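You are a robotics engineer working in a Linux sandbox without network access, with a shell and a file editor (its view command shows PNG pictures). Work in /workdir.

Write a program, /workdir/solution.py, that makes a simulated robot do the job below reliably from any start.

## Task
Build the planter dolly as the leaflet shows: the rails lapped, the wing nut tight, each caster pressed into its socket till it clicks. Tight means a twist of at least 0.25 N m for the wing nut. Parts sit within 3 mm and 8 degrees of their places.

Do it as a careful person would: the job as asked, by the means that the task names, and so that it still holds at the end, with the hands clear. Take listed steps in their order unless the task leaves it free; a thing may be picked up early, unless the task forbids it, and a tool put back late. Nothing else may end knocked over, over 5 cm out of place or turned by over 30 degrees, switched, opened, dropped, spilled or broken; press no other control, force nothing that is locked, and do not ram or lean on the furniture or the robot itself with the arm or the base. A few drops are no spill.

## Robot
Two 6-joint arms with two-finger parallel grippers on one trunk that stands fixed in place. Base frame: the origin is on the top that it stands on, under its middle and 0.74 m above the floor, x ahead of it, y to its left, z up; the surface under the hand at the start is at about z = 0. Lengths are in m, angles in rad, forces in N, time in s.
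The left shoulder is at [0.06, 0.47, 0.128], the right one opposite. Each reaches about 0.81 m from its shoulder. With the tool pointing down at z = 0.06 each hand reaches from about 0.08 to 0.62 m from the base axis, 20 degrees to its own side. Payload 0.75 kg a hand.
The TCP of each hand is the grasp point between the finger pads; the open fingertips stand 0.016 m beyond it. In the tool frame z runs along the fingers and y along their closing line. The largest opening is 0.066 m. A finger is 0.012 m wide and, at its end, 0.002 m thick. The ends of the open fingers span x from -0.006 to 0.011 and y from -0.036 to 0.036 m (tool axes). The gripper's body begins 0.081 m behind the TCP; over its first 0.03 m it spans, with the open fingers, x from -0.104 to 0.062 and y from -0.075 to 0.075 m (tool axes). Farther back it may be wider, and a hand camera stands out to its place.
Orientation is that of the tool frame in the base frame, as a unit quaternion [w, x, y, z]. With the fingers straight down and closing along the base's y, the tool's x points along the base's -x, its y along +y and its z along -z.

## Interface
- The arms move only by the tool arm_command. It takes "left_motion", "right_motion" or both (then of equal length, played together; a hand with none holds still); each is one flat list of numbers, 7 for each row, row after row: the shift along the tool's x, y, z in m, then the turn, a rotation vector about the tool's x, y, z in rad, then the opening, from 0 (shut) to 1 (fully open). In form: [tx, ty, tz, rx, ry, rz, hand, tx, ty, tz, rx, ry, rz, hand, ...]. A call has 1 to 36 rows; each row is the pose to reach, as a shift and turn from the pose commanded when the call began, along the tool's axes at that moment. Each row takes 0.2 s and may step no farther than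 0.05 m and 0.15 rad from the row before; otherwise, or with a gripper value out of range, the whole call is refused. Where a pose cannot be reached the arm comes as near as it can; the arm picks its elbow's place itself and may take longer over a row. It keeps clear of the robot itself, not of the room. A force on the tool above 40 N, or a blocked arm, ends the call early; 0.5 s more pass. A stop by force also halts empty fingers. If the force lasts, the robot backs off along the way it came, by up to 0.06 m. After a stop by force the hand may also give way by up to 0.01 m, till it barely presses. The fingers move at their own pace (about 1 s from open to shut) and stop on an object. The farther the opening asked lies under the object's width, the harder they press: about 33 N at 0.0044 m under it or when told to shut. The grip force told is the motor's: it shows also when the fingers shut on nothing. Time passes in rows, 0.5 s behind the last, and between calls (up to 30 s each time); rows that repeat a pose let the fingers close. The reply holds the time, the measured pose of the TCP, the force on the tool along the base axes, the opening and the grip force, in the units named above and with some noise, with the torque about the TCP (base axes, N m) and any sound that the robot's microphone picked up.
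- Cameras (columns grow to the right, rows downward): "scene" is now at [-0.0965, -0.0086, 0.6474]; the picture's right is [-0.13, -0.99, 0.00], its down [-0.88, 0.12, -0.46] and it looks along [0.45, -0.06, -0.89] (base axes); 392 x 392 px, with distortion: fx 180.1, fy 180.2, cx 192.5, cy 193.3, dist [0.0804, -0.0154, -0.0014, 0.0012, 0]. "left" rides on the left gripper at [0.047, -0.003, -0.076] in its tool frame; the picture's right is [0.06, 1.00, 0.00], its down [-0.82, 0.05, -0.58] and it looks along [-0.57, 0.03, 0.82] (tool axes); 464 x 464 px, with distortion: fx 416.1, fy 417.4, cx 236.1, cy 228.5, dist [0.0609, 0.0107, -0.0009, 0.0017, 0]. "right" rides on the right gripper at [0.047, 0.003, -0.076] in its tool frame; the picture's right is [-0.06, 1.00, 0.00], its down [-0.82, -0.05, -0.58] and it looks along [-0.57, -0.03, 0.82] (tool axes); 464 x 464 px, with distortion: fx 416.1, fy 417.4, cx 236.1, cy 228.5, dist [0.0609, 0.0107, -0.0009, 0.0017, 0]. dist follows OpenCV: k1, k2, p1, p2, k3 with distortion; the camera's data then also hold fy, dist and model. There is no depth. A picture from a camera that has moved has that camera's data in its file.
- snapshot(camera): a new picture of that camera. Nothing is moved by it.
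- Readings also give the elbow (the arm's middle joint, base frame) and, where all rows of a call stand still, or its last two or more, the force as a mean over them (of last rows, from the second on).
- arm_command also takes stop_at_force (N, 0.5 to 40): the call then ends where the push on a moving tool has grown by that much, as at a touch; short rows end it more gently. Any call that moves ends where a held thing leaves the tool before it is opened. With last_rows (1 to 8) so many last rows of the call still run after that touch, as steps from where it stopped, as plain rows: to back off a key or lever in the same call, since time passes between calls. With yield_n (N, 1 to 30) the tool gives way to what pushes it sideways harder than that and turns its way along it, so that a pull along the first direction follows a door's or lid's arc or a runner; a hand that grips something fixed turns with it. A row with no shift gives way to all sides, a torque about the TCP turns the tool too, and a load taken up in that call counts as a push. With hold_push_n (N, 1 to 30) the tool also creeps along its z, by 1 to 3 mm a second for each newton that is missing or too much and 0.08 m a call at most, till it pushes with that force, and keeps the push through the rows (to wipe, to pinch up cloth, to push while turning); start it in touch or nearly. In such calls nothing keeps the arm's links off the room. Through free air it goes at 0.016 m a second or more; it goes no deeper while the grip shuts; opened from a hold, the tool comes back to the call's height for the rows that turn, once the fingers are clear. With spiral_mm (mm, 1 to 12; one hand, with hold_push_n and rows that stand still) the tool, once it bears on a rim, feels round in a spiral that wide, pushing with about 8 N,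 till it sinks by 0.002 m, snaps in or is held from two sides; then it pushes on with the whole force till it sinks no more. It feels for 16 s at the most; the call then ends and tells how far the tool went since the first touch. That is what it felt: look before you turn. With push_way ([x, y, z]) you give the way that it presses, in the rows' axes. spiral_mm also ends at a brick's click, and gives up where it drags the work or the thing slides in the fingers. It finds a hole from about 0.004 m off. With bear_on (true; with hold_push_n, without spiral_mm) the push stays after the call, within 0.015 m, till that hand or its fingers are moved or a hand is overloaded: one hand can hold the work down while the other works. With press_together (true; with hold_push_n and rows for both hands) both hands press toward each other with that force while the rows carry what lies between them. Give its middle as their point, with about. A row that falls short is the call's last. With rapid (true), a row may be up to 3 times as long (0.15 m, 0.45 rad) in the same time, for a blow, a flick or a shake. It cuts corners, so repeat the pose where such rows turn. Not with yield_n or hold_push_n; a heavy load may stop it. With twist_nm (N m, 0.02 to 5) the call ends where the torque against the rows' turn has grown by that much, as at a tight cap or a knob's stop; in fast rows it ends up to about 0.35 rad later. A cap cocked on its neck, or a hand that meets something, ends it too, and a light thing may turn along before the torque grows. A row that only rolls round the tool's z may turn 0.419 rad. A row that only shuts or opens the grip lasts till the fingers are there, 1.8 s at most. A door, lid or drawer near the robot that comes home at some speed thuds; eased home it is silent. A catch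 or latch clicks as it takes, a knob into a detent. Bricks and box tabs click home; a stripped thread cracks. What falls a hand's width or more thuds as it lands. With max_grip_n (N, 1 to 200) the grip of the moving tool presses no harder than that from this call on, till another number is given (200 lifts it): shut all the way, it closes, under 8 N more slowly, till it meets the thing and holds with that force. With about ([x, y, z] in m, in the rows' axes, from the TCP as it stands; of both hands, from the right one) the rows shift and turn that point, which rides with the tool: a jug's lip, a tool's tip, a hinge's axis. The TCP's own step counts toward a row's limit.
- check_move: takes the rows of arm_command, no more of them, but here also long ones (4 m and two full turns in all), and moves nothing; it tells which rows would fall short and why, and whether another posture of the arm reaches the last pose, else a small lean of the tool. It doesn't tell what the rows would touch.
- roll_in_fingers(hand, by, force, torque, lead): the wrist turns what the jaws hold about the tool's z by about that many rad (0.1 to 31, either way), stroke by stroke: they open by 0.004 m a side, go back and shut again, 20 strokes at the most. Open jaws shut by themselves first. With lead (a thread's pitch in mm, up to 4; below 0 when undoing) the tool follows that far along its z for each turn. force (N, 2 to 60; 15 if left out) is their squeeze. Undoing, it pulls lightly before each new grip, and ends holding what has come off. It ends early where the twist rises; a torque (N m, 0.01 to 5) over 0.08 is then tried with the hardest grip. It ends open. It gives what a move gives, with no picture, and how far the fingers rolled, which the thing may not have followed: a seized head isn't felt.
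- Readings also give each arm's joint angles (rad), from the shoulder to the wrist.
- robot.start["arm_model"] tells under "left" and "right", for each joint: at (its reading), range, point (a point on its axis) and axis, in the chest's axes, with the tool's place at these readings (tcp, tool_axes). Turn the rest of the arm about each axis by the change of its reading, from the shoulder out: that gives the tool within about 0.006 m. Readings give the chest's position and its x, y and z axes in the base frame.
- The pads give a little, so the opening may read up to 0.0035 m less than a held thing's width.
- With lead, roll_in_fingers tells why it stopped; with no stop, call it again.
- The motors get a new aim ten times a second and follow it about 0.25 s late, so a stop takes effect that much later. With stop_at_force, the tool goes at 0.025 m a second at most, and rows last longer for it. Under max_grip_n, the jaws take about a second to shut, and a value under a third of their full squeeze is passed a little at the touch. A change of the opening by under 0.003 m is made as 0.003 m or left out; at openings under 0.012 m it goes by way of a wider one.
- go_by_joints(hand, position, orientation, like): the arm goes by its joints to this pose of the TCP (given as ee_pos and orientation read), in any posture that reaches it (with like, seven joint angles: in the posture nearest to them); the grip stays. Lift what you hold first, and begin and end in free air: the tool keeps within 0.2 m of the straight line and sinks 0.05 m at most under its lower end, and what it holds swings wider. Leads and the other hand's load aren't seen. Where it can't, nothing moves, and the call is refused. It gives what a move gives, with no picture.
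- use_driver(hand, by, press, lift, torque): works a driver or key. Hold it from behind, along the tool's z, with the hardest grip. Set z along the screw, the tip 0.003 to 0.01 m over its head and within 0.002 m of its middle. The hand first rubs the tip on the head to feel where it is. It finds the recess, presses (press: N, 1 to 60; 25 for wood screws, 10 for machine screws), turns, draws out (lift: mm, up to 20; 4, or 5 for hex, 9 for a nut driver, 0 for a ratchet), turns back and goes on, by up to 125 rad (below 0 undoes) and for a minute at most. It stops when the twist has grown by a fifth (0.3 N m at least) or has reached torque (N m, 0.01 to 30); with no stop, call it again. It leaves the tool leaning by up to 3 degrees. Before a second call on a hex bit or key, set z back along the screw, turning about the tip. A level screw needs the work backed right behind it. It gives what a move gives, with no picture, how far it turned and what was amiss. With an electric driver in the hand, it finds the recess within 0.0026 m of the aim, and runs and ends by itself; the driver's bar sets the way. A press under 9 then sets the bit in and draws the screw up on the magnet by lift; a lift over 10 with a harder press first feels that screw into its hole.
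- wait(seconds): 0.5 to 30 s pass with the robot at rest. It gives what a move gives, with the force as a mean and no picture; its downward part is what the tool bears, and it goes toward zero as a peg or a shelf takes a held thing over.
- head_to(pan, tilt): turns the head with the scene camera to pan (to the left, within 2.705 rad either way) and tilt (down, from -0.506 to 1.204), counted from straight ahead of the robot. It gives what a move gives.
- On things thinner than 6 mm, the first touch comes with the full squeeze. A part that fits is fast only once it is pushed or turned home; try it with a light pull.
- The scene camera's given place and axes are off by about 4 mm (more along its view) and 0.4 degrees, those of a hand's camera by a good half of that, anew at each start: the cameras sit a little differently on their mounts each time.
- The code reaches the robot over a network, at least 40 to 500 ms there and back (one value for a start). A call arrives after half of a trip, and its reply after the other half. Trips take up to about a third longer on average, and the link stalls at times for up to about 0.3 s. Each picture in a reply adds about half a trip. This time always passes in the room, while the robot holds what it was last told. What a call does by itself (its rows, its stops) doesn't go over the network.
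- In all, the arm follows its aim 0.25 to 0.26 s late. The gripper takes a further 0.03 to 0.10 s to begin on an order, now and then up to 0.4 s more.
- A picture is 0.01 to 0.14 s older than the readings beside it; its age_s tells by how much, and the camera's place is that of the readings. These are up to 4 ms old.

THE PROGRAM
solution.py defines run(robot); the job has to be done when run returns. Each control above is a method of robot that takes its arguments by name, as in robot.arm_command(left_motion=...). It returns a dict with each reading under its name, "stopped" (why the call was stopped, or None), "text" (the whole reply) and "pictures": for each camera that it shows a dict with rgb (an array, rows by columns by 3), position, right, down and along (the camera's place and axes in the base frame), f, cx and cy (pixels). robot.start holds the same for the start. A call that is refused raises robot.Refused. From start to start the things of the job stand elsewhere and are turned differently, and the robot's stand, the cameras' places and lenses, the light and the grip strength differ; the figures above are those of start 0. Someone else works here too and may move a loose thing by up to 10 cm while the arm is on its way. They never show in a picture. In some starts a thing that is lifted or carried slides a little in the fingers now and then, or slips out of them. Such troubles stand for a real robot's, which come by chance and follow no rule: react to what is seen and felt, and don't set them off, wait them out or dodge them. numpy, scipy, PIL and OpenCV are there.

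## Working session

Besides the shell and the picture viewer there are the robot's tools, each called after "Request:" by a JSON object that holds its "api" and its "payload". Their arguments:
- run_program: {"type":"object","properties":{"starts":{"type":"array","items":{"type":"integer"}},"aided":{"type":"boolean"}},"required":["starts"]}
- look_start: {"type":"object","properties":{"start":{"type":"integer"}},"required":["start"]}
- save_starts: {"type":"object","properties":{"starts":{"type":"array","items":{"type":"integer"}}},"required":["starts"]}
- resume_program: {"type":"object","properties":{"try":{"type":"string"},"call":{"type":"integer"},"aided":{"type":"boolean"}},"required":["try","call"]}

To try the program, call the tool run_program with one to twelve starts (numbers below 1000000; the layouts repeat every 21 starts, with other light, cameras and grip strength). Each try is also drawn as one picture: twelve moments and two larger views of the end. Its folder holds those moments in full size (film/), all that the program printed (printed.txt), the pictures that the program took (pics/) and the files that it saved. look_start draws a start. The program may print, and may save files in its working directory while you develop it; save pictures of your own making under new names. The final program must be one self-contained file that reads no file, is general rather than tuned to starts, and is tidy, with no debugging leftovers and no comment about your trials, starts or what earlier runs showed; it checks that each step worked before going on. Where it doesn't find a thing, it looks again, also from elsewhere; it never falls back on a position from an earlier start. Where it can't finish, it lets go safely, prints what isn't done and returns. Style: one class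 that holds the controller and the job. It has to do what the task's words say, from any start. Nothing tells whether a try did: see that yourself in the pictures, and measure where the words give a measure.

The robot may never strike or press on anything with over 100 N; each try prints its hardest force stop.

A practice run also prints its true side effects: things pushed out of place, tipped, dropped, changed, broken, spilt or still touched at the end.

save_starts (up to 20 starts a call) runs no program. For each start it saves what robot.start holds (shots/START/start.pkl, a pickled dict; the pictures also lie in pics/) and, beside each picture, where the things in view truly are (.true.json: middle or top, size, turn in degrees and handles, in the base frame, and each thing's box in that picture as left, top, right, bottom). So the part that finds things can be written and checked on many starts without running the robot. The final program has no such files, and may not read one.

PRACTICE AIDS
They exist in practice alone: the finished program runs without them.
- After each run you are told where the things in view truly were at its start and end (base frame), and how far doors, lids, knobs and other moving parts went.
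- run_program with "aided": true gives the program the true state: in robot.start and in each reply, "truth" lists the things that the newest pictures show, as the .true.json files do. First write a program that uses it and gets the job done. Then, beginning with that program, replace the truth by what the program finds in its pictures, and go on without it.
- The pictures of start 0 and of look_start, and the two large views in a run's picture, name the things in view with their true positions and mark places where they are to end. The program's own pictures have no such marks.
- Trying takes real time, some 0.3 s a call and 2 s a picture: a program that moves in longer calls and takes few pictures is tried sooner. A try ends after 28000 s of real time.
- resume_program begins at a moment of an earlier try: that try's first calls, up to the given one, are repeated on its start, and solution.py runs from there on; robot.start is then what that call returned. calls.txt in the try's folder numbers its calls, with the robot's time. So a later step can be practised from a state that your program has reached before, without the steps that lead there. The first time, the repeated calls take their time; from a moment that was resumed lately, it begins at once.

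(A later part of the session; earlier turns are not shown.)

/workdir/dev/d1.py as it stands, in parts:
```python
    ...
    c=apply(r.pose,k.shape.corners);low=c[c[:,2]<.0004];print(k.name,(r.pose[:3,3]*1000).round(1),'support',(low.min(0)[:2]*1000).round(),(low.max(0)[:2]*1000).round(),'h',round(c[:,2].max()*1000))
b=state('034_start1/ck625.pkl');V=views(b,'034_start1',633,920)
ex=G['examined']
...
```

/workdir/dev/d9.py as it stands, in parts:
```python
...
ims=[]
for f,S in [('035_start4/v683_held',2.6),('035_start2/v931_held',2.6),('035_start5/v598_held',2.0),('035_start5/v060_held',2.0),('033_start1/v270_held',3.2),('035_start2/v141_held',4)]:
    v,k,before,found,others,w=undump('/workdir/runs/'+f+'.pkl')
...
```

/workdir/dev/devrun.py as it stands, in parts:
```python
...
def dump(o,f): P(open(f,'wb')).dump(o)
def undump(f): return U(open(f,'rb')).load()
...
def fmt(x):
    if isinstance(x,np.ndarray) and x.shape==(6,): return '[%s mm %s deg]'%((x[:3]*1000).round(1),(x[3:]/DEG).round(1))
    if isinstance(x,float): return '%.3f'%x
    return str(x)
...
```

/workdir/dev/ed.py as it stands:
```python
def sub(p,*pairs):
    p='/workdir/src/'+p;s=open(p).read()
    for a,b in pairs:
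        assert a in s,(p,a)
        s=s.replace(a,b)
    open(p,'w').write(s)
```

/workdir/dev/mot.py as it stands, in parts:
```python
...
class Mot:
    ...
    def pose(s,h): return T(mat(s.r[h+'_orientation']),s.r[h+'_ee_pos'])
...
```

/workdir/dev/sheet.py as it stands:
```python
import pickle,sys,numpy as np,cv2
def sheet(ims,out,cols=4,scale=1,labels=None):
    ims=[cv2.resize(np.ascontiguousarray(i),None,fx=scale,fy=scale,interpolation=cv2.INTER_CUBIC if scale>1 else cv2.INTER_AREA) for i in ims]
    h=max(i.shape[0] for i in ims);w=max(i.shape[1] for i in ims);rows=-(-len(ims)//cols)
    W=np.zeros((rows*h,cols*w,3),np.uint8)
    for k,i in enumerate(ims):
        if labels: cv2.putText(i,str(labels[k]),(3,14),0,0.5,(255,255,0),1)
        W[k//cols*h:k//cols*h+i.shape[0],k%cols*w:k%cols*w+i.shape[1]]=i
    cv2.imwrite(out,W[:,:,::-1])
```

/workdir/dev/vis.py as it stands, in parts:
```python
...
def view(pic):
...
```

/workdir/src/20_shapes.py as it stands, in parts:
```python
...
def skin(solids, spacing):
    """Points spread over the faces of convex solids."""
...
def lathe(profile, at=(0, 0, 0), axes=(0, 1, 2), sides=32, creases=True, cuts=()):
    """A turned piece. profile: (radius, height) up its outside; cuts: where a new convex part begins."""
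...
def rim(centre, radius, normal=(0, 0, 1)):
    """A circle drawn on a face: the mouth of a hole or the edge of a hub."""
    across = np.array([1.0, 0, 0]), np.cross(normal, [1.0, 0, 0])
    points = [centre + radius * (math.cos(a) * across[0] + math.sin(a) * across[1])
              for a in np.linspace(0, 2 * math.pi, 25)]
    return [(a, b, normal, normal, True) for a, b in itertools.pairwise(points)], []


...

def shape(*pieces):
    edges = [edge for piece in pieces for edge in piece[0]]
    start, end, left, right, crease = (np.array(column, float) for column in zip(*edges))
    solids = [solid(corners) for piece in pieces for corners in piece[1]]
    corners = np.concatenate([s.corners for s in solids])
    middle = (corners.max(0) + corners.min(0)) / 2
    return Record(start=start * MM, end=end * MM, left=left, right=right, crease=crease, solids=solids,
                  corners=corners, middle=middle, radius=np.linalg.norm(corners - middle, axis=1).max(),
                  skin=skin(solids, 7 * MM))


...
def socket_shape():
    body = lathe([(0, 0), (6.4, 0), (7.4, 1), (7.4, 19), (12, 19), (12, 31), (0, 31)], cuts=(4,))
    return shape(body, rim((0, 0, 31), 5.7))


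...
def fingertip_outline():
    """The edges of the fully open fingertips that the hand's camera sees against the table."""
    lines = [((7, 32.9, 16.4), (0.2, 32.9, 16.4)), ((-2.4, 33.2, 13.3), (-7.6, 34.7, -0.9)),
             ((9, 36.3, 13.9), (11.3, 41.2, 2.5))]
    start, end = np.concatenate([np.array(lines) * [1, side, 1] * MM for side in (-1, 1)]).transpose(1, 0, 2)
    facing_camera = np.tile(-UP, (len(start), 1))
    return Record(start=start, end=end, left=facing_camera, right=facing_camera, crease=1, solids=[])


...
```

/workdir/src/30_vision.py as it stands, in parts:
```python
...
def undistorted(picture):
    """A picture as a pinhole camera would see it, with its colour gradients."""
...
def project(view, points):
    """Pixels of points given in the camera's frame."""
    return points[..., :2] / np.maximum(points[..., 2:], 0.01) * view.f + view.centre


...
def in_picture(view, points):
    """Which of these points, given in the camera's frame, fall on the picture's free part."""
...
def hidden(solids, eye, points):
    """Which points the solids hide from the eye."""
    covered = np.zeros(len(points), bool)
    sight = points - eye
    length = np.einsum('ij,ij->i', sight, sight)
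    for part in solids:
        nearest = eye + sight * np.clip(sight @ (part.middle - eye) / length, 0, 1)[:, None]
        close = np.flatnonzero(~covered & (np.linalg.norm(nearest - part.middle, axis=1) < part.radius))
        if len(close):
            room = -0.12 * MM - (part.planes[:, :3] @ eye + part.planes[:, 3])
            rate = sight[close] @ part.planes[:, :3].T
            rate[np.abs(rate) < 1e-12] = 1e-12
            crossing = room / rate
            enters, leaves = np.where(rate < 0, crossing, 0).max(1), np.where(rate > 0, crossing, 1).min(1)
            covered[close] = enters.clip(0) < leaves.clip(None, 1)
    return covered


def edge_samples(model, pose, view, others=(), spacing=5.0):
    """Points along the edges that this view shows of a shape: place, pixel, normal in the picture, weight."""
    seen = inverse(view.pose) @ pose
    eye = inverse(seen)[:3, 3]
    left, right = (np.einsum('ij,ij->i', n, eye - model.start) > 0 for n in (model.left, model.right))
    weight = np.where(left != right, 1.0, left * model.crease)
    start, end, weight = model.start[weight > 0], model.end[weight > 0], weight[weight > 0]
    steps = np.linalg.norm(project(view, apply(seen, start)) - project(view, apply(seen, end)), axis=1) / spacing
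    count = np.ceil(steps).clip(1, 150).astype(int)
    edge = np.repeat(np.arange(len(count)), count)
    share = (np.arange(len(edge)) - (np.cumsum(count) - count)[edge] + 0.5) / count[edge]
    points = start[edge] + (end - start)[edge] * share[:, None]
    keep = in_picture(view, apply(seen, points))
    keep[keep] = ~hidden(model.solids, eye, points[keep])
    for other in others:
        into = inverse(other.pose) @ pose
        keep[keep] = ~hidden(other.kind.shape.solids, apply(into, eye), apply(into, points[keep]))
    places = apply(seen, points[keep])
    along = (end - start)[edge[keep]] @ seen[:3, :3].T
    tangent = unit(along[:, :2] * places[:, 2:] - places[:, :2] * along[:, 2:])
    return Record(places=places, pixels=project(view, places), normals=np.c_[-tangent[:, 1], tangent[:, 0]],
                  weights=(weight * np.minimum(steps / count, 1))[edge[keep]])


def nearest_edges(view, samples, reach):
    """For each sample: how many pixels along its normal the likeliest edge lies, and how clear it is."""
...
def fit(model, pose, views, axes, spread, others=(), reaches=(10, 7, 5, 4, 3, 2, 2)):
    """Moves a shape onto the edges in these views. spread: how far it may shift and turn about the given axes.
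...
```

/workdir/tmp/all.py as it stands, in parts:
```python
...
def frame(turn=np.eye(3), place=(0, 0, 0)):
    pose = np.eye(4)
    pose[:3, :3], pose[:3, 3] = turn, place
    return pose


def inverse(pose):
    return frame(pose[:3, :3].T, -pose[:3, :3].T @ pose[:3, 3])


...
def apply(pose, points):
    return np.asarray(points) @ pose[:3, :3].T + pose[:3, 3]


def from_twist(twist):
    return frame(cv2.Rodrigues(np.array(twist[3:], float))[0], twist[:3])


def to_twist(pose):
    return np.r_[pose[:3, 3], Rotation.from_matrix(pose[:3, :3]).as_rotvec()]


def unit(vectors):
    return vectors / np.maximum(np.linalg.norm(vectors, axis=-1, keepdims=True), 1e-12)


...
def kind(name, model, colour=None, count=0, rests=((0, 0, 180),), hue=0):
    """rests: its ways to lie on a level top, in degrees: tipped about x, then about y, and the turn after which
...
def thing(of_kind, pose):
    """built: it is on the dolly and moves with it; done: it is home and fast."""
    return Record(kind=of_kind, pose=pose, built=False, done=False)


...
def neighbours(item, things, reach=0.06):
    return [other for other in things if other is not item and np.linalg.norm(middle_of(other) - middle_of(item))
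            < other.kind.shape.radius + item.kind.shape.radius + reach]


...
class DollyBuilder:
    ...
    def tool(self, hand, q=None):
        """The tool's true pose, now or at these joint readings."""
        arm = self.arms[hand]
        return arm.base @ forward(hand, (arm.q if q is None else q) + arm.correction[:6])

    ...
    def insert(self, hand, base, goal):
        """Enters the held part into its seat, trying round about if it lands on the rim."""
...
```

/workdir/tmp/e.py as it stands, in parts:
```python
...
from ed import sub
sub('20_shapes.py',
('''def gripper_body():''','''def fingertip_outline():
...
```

View /workdir/tmp/a.png

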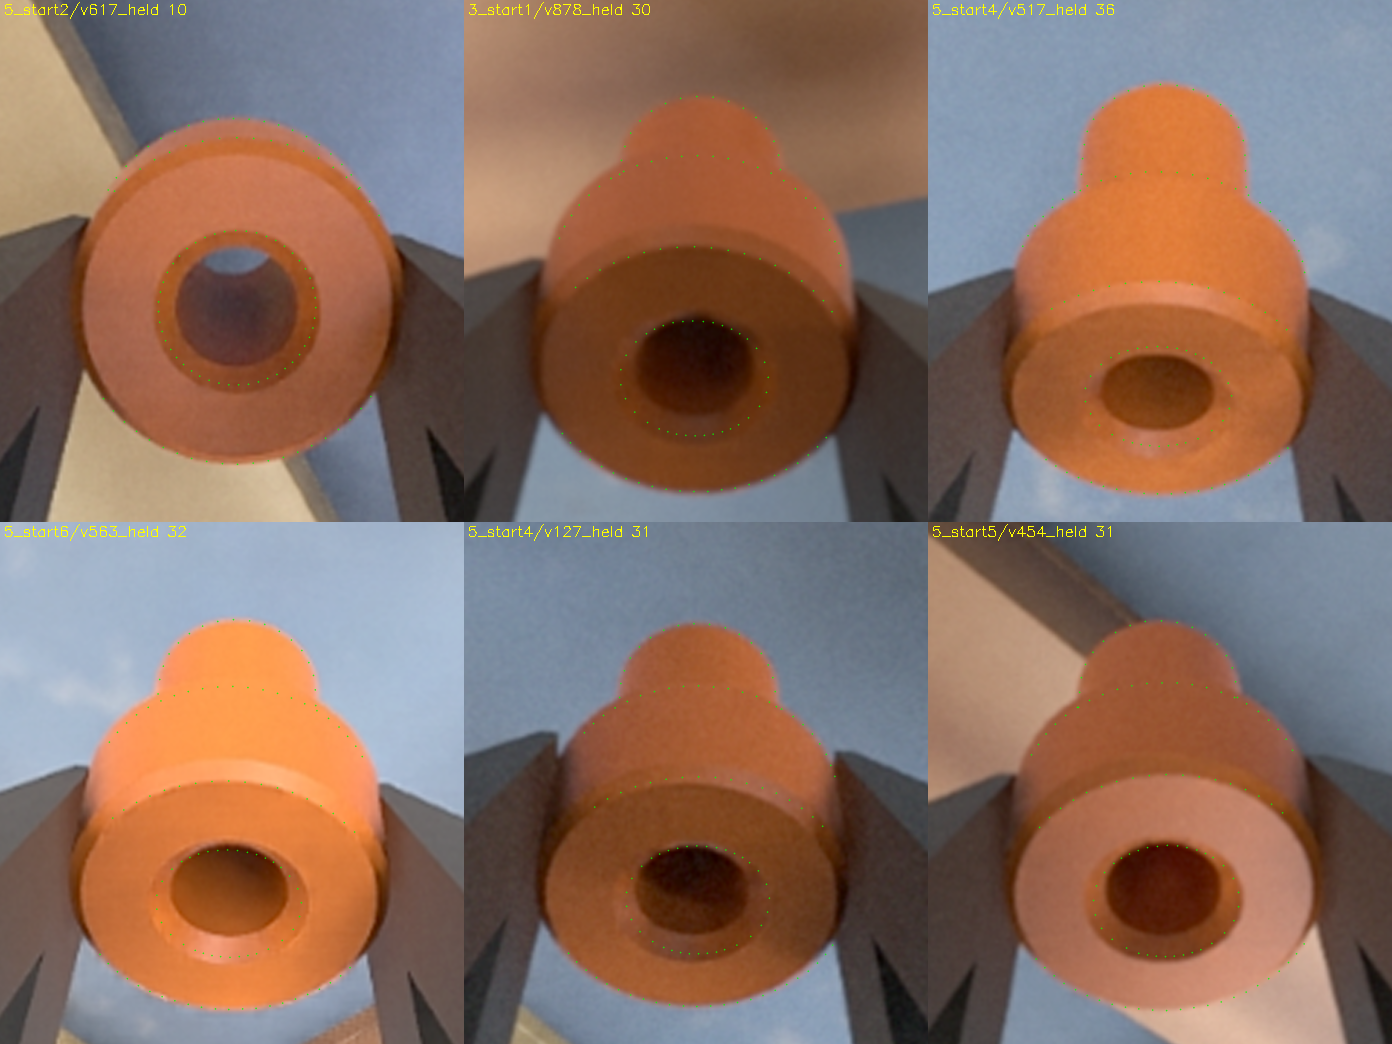

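```bash
cd /workdir; python3 - <<'E'
import sys;sys.path.insert(0,'dev')
from ed import sub
sub('20_shapes.py',("def shape(*pieces):\n","def shape(*pieces, relief=0):\n    \"\"\"relief: how deep inside the convex solids an edge may lie and still be seen.\"\"\"\n"),
 ("skin=skin(solids, 7 * MM))","skin=skin(solids, 7 * MM), relief=relief * MM)"),
 ("crease=1, solids=[])","crease=1, solids=[], relief=0)"))
sub('30_vision.py',("    keep[keep] = ~hidden(model.solids, eye, points[keep])\n","    keep[keep] = ~hidden(model.solids, eye, points[keep] + unit(eye - points[keep]) * model.relief)\n"))
E
cat > dev/pfit.py <<'E'
"""joint fit of shape parameters and poses over saved close views"""
from rp import *
def regrad(v):
    r=undistorted(dict(rgb=v.rgb,f=v.f,cx=v.centre[0],cy=v.centre[1],position=v.pose[:3,3],right=v.pose[:3,0],down=v.pose[:3,1],along=v.pose[:3,2]));v.gx,v.gy=r.gx,r.gy;return v
def data(name,runs=('035_start*','033_start1','034_start1'),kinds=('held','sighted')):
    L=[]
    for run in runs:
      for what in kinds:
        for f in sorted(glob.glob(f'/workdir/runs/{run}/v*_{what}.pkl')):
            v,k,before,found,others,w=undump(f)
            if k.name!=name: continue
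            it=thing(k,found)
            L.append(Record(f=f[14:-4],v=regrad(v),pose=found,before=before,held=what=='held',others=[] if what=='held' else neighbours(it,others,.15),w=w))
    return L
def samples(model,pose,view,others,spacing=3.0):
    seen=inverse(view.pose)@pose;eye=inverse(seen)[:3,3]
    left,right=(np.einsum('ij,ij->i',n,eye-model.start)>0 for n in (model.left,model.right))
    weight=np.where(left!=right,1.0,left*model.crease);idx=np.flatnonzero(weight>0)
    start,end,weight=model.start[idx],model.end[idx],weight[idx]
    steps=np.linalg.norm(project(view,apply(seen,start))-project(view,apply(seen,end)),axis=1)/spacing
    count=np.ceil(steps).clip(1,150).astype(int);edge=np.repeat(np.arange(len(count)),count)
    share=(np.arange(len(edge))-(np.cumsum(count)-count)[edge]+.5)/count[edge]
    points=start[edge]+(end-start)[edge]*share[:,None]
    keep=in_picture(view,apply(seen,points))
    keep[keep]=~hidden(model.solids,eye,points[keep]+unit(eye-points[keep])*model.relief)
    for o in others:
        into=inverse(o.pose)@pose;keep[keep]=~hidden(o.kind.shape.solids,apply(into,eye),apply(into,points[keep]))
    places=apply(seen,points[keep]);along=(end-start)[edge[keep]]@seen[:3,:3].T
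    t=unit(along[:,:2]*places[:,2:]-places[:,:2]*along[:,2:])
    return Record(places=places,pixels=project(view,places),normals=np.c_[-t[:,1],t[:,0]],weights=(weight*np.minimum(steps/count,1))[edge[keep]],edge=idx[edge[keep]],share=share[keep],points=points[keep])
def pfit(build,P,sig,L,reaches=(4,3,3,2,2,2,2,2),zs=.001):
    names=[n for n in P if sig.get(n,sig.get('*'))];P=dict(P);P0=dict(P)
    for reach in reaches:
        m=build(**P);D=[]
        for n in names:
            m2=build(**{**P,n:P[n]+.02});D.append(((m2.start-m.start)/.02,(m2.end-m.end)/.02))
        sg=np.array([sig.get(n,sig.get('*')) for n in names]);H=np.diag(1/sg**2);g=-H@np.array([P[n]-P0[n] for n in names]);keep=[];sc=[]
        for d in L:
            s=samples(m,d.pose,d.v,d.others)
            if len(s.weights)<20: continue
            off,cl=nearest_edges(d.v,s,reach)
            pull=np.c_[s.normals*d.v.f,-(s.normals*(s.pixels-d.v.centre)).sum(1)]/s.places[:,2:]@(inverse(d.pose)@d.v.pose)[:3,:3].T
            A=np.c_[pull,np.cross(s.points-m.middle,pull)]
            B=np.array([((a[s.edge]*(1-s.share[:,None])+b[s.edge]*s.share[:,None])*pull).sum(1) for a,b in D]).T
            w=s.weights*cl/(1+(off/(.35*reach))**2)**2/(.6*reach)**2
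            up=d.pose[2,:3];pr=np.diag([1/.004**2]*3+[1/.1**2]*3);r=np.zeros(6)
            if not d.held:
                pr[:3,:3]+=np.outer(up,up)/zs**2;r[:3]=-up*(apply(d.pose,m.middle)-apply(d.before,m.middle))[2]/zs**2
            Haa=A.T@(A*w[:,None])+pr;Hab=A.T@(B*w[:,None]);ga=A.T@(w*off)+r;iH=np.linalg.inv(Haa)
            H=H+B.T@(B*w[:,None])-Hab.T@iH@Hab;g=g+B.T@(w*off)-Hab.T@iH@ga;keep.append((d,iH,Hab,ga))
            d.score=(s.weights*cl*np.exp(-.5*off**2)).sum()/s.weights.sum();sc.append(d.score)
        st=np.linalg.solve(H,g)*1.3
        for n,x in zip(names,st): P[n]+=x
        for d,iH,Hab,ga in keep:
            c=frame(place=m.middle);d.pose=d.pose@c@from_twist(1.2*iH@(ga-Hab@st/1.3))@inverse(c)
        print(reach,'%.3f'%np.mean(sc),{n:round(float(P[n]),2) for n in names},flush=True)
    return P
def show(model,L,S=5,cols=3,scale=.58,size=(900,800),at=None):
    ims=[]
    for d in L:
        v=d.v;im=cv2.resize(np.uint8(255*(v.rgb/255.)**.75),None,fx=S,fy=S,interpolation=cv2.INTER_CUBIC)
        for p in edge_samples(model,d.pose,v,d.others,4).pixels: cv2.circle(im,tuple(int(round(x)) for x in (p+.5)*S-.5),2 if S>3 else 1,(0,255,0),-1)
        c=(project(v,apply(inverse(v.pose)@d.pose,model.middle if at is None else at))*S).astype(int).clip(0,464*S);im=np.pad(im,((size[0]//2,)*2,(size[1]//2,)*2,(0,0)))
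        ims.append(im[c[1]:c[1]+size[0],c[0]:c[0]+size[1]])
    sheet(ims,'/workdir/tmp/a.png',cols,scale,labels=[d.f for d in L])
E
cat > dev/e1.py <<'E'
from pfit import *
def build(rb,cb,hb,zn,rh,ch,cz,rc,ri,zi,zt):
    return shape(lathe([(0,0),(rb-cb,0),(rb,hb),(rb,zn),(rh,zn),(rh,zt-cz),(rh-ch,zt),(rc,zt),(ri,zt-zi),(ri,zt-3)],cuts=(4,)),relief=2.4)
L=data('socket');print(len(L),sum(d.held for d in L))
P=dict(rb=7.4,cb=1,hb=1,zn=19,rh=12,ch=1,cz=1,rc=5.8,ri=4.3,zi=1.4,zt=31)
for d in L:
    if d.held:
        ax=frame(d.v.tool[:3,:3],apply(d.before,(0,0,.026)))
        d.pose=fit(build(**P),d.before,[d.v],ax,(.004,.002,.004,.02,.05,.02),(),(14,10,7,5,4,3,3,2)).pose
P=pfit(build,P,{'*':.5,'rh':0,'zt':0},L,(3,3,2,2,2,2,2,2,2,2))
pickle.dump(P,open('/workdir/tmp/psock.pkl','wb'))
H=[d for d in L if d.held];show(build(**P),H[::len(H)//6][:6])
for d in H: print(d.f,'%.2f'%d.score,fmt(to_twist(inverse(frame(d.v.tool[:3,:3],apply(d.before,(0,0,.026))))@d.pose@inverse(d.before)@frame(d.v.tool[:3,:3],apply(d.before,(0,0,.026))))))
E
cd dev; python3 e1.py
```

```text
110 45
3 0.505 {'rb': 7.49, 'cb': 1.0, 'hb': 0.71, 'zn': 18.69, 'ch': 0.93, 'cz': 1.25, 'rc': 5.95, 'ri': 4.33, 'zi': 1.65}
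3 0.554 {'rb': 7.5, 'cb': 1.0, 'hb': 0.75, 'zn': 18.6, 'ch': 0.87, 'cz': 1.35, 'rc': 5.95, 'ri': 4.34, 'zi': 1.73}
2 0.562 {'rb': 7.5, 'cb': 1.0, 'hb': 0.71, 'zn': 18.58, 'ch': 0.88, 'cz': 1.38, 'rc': 5.95, 'ri': 4.34, 'zi': 1.75}
2 0.563 {'rb': 7.5, 'cb': 1.0, 'hb': 0.73, 'zn': 18.59, 'ch': 0.87, 'cz': 1.39, 'rc': 5.95, 'ri': 4.34, 'zi': 1.77}
2 0.564 {'rb': 7.49, 'cb': 1.0, 'hb': 0.76, 'zn': 18.6, 'ch': 0.87, 'cz': 1.4, 'rc': 5.95, 'ri': 4.34, 'zi': 1.78}
2 0.564 {'rb': 7.49, 'cb': 1.0, 'hb': 0.8, 'zn': 18.61, 'ch': 0.86, 'cz': 1.42, 'rc': 5.95, 'ri': 4.34, 'zi': 1.79}
2 0.564 {'rb': 7.49, 'cb': 1.0, 'hb': 0.83, 'zn': 18.61, 'ch': 0.85, 'cz': 1.43, 'rc': 5.95, 'ri': 4.34, 'zi': 1.8}
2 0.565 {'rb': 7.48, 'cb': 1.0, 'hb': 0.84, 'zn': 18.62, 'ch': 0.85, 'cz': 1.44, 'rc': 5.95, 'ri': 4.34, 'zi': 1.81}
2 0.565 {'rb': 7.48, 'cb': 1.0, 'hb': 0.87, 'zn': 18.62, 'ch': 0.84, 'cz': 1.45, 'rc': 5.95, 'ri': 4.34, 'zi': 1.82}
2 0.565 {'rb': 7.48, 'cb': 1.0, 'hb': 0.89, 'zn': 18.63, 'ch': 0.84, 'cz': 1.45, 'rc': 5.95, 'ri': 4.34, 'zi': 1.82}
035_start2/v322_held 0.55 [[ 0.8 -0.8 -1. ] mm [-0.1  0.2 -0.1] deg]
035_start2/v361_held 0.55 [[ 1.3 -0.8 -0.7] mm [0.3 0.1 0.4] deg]
035_start2/v371_held 0.60 [[ 1.  -0.1 -2.8] mm [ 0.2 -5.2  0.2] deg]
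035_start2/v384_held 0.60 [[ 0.8 -0.  -2.3] mm [ 0.4 -5.   1.5] deg]
035_start2/v395_held 0.60 [[ 0.9  0.  -2.4] mm [ 0.6 -5.  -0.2] deg]
035_start2/v409_held 0.60 [[ 0.8  0.  -2.3] mm [ 0.8 -4.9 -0. ] deg]
035_start2/v419_held 0.60 [[ 0.8  0.  -2.3] mm [ 1. -5. -0.] deg]
035_start2/v430_held 0.59 [[ 0.8  0.  -2. ] mm [ 0.9 -5.   0.2] deg]
035_start2/v493_held 0.50 [[-0.3 -0.7 -0.6] mm [-0.3  0.5 -0.6] deg]
035_start2/v506_held 0.52 [[ 0.2 -0.1 -1.7] mm [-0.1  0.6 -1.6] deg]
035_start2/v542_held 0.56 [[ 0.9 -0.7 -1.2] mm [0.1 0.2 0.9] deg]
035_start2/v579_held 0.63 [[-0.1 -0.8 -1.5] mm [-0.8  0.2  1.8] deg]
035_start2/v592_held 0.63 [[ 0.3 -0.  -1.4] mm [-0.4  0.7  1.7] deg]
035_start2/v604_held 0.63 [[ 0.3 -0.  -1.4] mm [-0.3  0.6  1.2] deg]
035_start2/v617_held 0.64 [[ 0.3 -0.  -1.5] mm [-0.3  0.7  1.8] deg]
035_start4/v127_held 0.54 [[-0.1 -1.1  0.9] mm [-0.8  0.3  0.8] deg]
035_start4/v370_held 0.57 [[ 0.4  0.6 -1. ] mm [ 0.5  0.5 -0.6] deg]
035_start4/v414_held 0.53 [[-0.1 -1.1  0.7] mm [-0.5  0.1 -1.6] deg]
035_start4/v457_held 0.54 [[-0.5 -1.1 -0.7] mm [-0.2  0.4  0.1] deg]
035_start4/v472_held 0.57 [[ 0.5 -0.  -1.9] mm [ 0.1  0.7 -0.1] deg]
035_start4/v517_held 0.61 [[-0.6 -1.1  0.7] mm [0.4 0.3 1.4] deg]
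035_start4/v533_held 0.56 [[-0.4  0.5 -0.2] mm [-0.3  0.6 -0.1] deg]
035_start5/v340_held 0.52 [[-0.6 -1.5 -0.4] mm [-0.1  0.3  0.2] deg]
035_start5/v378_held 0.59 [[ 0.5 -1.5  0.3] mm [-0.6  0.3 -0.4] deg]
035_start5/v390_held 0.59 [[ 0.9 -0.4 -2.6] mm [-0.3 -0.9  1.6] deg]
035_start5/v402_held 0.58 [[ 0.8 -0.3 -2.3] mm [-0.5 -0.9  1.7] deg]
035_start5/v438_held 0.60 [[ 0.7 -1.6 -0.3] mm [-0.4  0.2 -2.6] deg]
035_start5/v454_held 0.55 [[-0.3 -0.3  0.8] mm [-0.   0.1  0. ] deg]
035_start5/v498_held 0.62 [[ 2.  -1.6 -0.4] mm [-0.7  0.4  1.8] deg]
035_start5/v517_held 0.61 [[-1.2 -0.3  0. ] mm [0.3 0.  0.4] deg]
035_start6/v405_held 0.56 [[-0.   0.3 -0.1] mm [-0.3  0.1 -1.2] deg]
035_start6/v446_held 0.51 [[-0.2  0.4 -1.1] mm [ 0.  -0.  -2.3] deg]
035_start6/v491_held 0.54 [[ 0.5  0.5 -0.4] mm [ 1.3  0.1 -1.7] deg]
035_start6/v506_held 0.42 [[ 0.4  0.1 -1.8] mm [-0.3 -0.3 -1. ] deg]
035_start6/v520_held 0.41 [[ 0.5  0.2 -2.1] mm [ 1.2  0.7 -1.3] deg]
035_start6/v563_held 0.63 [[ 1.3 -0.2  0. ] mm [ 0.1  0.3 -0.3] deg]
035_start6/v579_held 0.56 [[-0.2  0.3 -0.4] mm [0.2 0.2 1.3] deg]
033_start1/v418_held 0.62 [[ 0.   0.2 -1.5] mm [ 0. -0. -0.] deg]
033_start1/v454_held 0.58 [[-0.4  0.2 -1. ] mm [-0.1  0.3  0.2] deg]
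033_start1/v494_held 0.48 [[-0.5 -0.5 -0.1] mm [ 0.1  0.2 -1.8] deg]
033_start1/v536_held 0.55 [[ 0.4 -0.5 -0.3] mm [0.2 0.4 0.2] deg]
033_start1/v649_held 0.54 [[-0.4 -0.5 -0.5] mm [0.8 0.6 0.4] deg]
033_start1/v762_held 0.54 [[-0.1 -0.5 -0.5] mm [0.9 0.4 0.7] deg]
033_start1/v878_held 0.48 [[ 0.9 -0.5  1. ] mm [0.1 0.4 1.4] deg]
034_start1/v535_held 0.58 [[ 0.1 -0.6 -0.6] mm [ 0.6 -0.1 -0.8] deg]
```

View /workdir/tmp/a.png

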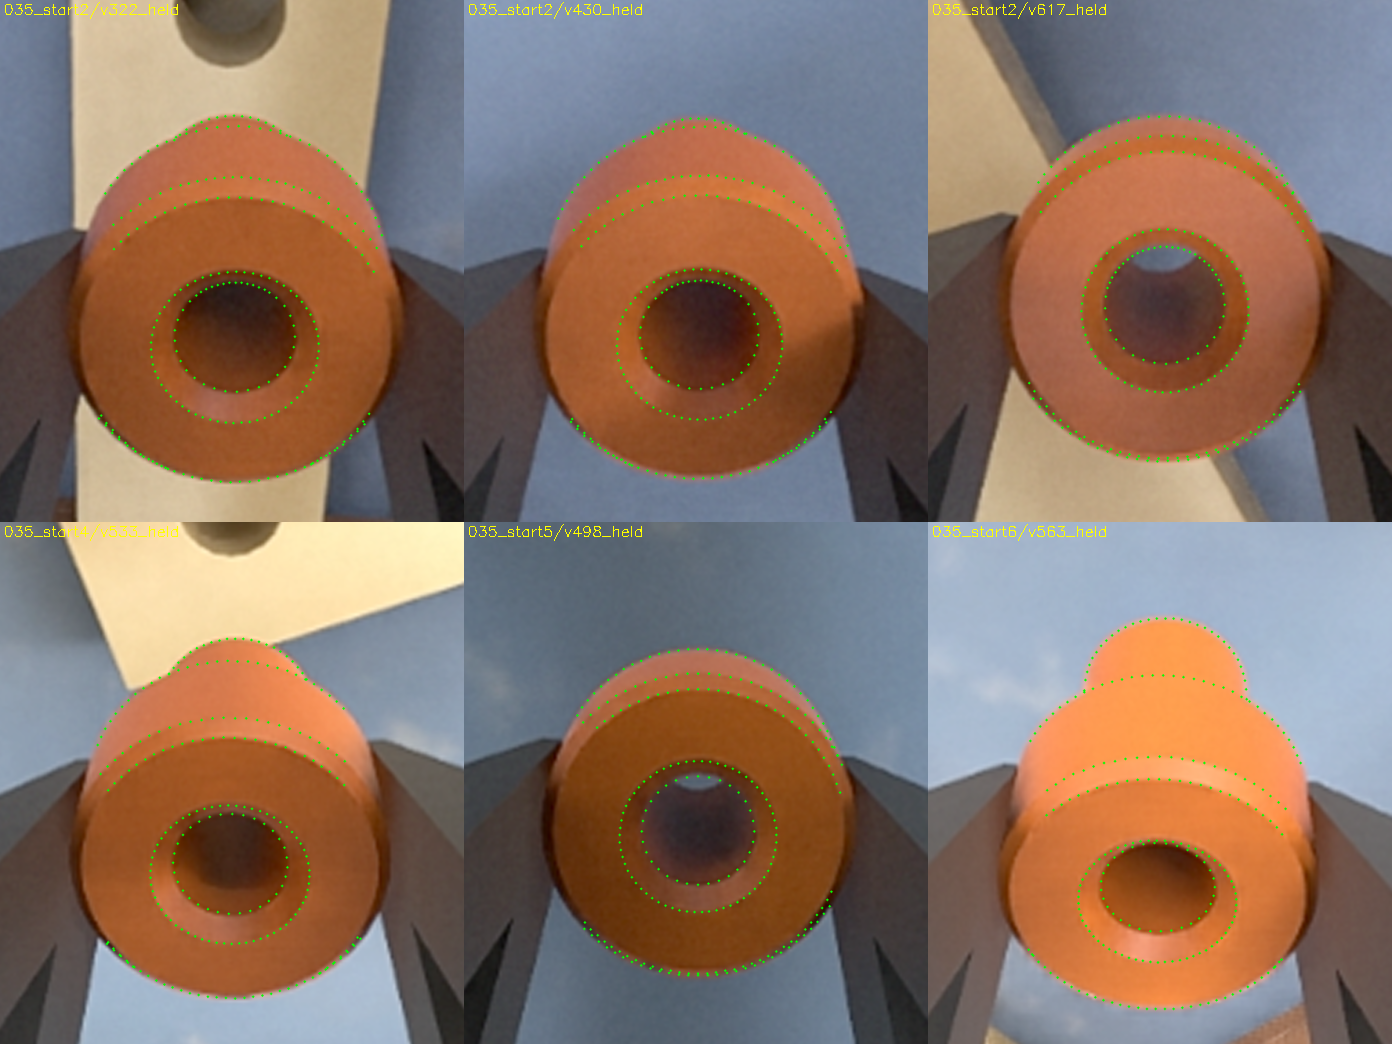

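```bash
cd /workdir; python3 - <<'E'
import sys;sys.path.insert(0,'dev')
from ed import sub
sub('20_shapes.py',("""    body = lathe([(0, 0), (6.4, 0), (7.4, 1), (7.4, 19), (12, 19), (12, 31), (0, 31)], cuts=(4,))
    return shape(body, rim((0, 0, 31), 5.7))
""","""    return shape(lathe([(0, 0), (6.5, 0), (7.5, 0.9), (7.5, 18.8), (12, 18.8), (12, 29.6), (11.1, 31), (5.95, 31),
                        (4.35, 29.2), (4.35, 28)], cuts=(4,)), relief=2.6)
"""))
E
cat > dev/e2.py <<'E'
from pfit import *
L=data('caster');print(len(L),sum(d.held for d in L))
for d in L:
    c=inverse(d.pose)@d.v.pose;e=c[:3,3]-np.array(AXLE)*MM;d.dir=unit(e);d.dist=np.linalg.norm(e)
# choose diverse views
ch=[min(L,key=lambda d:d.dist)]
while len(ch)<12: ch.append(max([d for d in L if d.dist<.2],key=lambda d:min(np.linalg.norm(d.dir*[1,np.sign(d.dir[1]),1]-c.dir*[1,np.sign(c.dir[1]),1]) for c in ch)-d.dist*1.5))
for d in ch: print(d.f,d.dir,round(d.dist*1000))
k=int(sys.argv[1])
show(CASTER.shape,ch[k:k+6],S=3,cols=3,scale=.62,size=(860,760),at=np.array([.006,0,.025]))
E
cd dev; python3 e2.py 0; cp ../tmp/a.png ../tmp/b.png; python3 e2.py 6 >/dev/null
```

```text
84 53
035_start2/v1007_held [0.04 0.38 0.93] 88
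035_start4/v1064_held [ 0.03  0.86 -0.51] 94
035_start6/v615_held [0.05 0.95 0.32] 89
035_start5/v060_held [0.   0.75 0.67] 95
035_start7/v049_sighted [ 0.02  0.97 -0.25] 143
035_start4/v751_held [0.05 0.99 0.14] 96
035_start4/v832_held [-0.05  0.51  0.86] 94
035_start2/v660_held [0.04 0.89 0.46] 93
035_start2/v722_held [-0.05  0.96  0.26] 92
035_start4/v639_held [-0.06  0.41  0.91] 97
035_start2/v849_held [-0.05  0.89 -0.46] 93
035_start6/v752_held [0.06 0.97 0.24] 89
```

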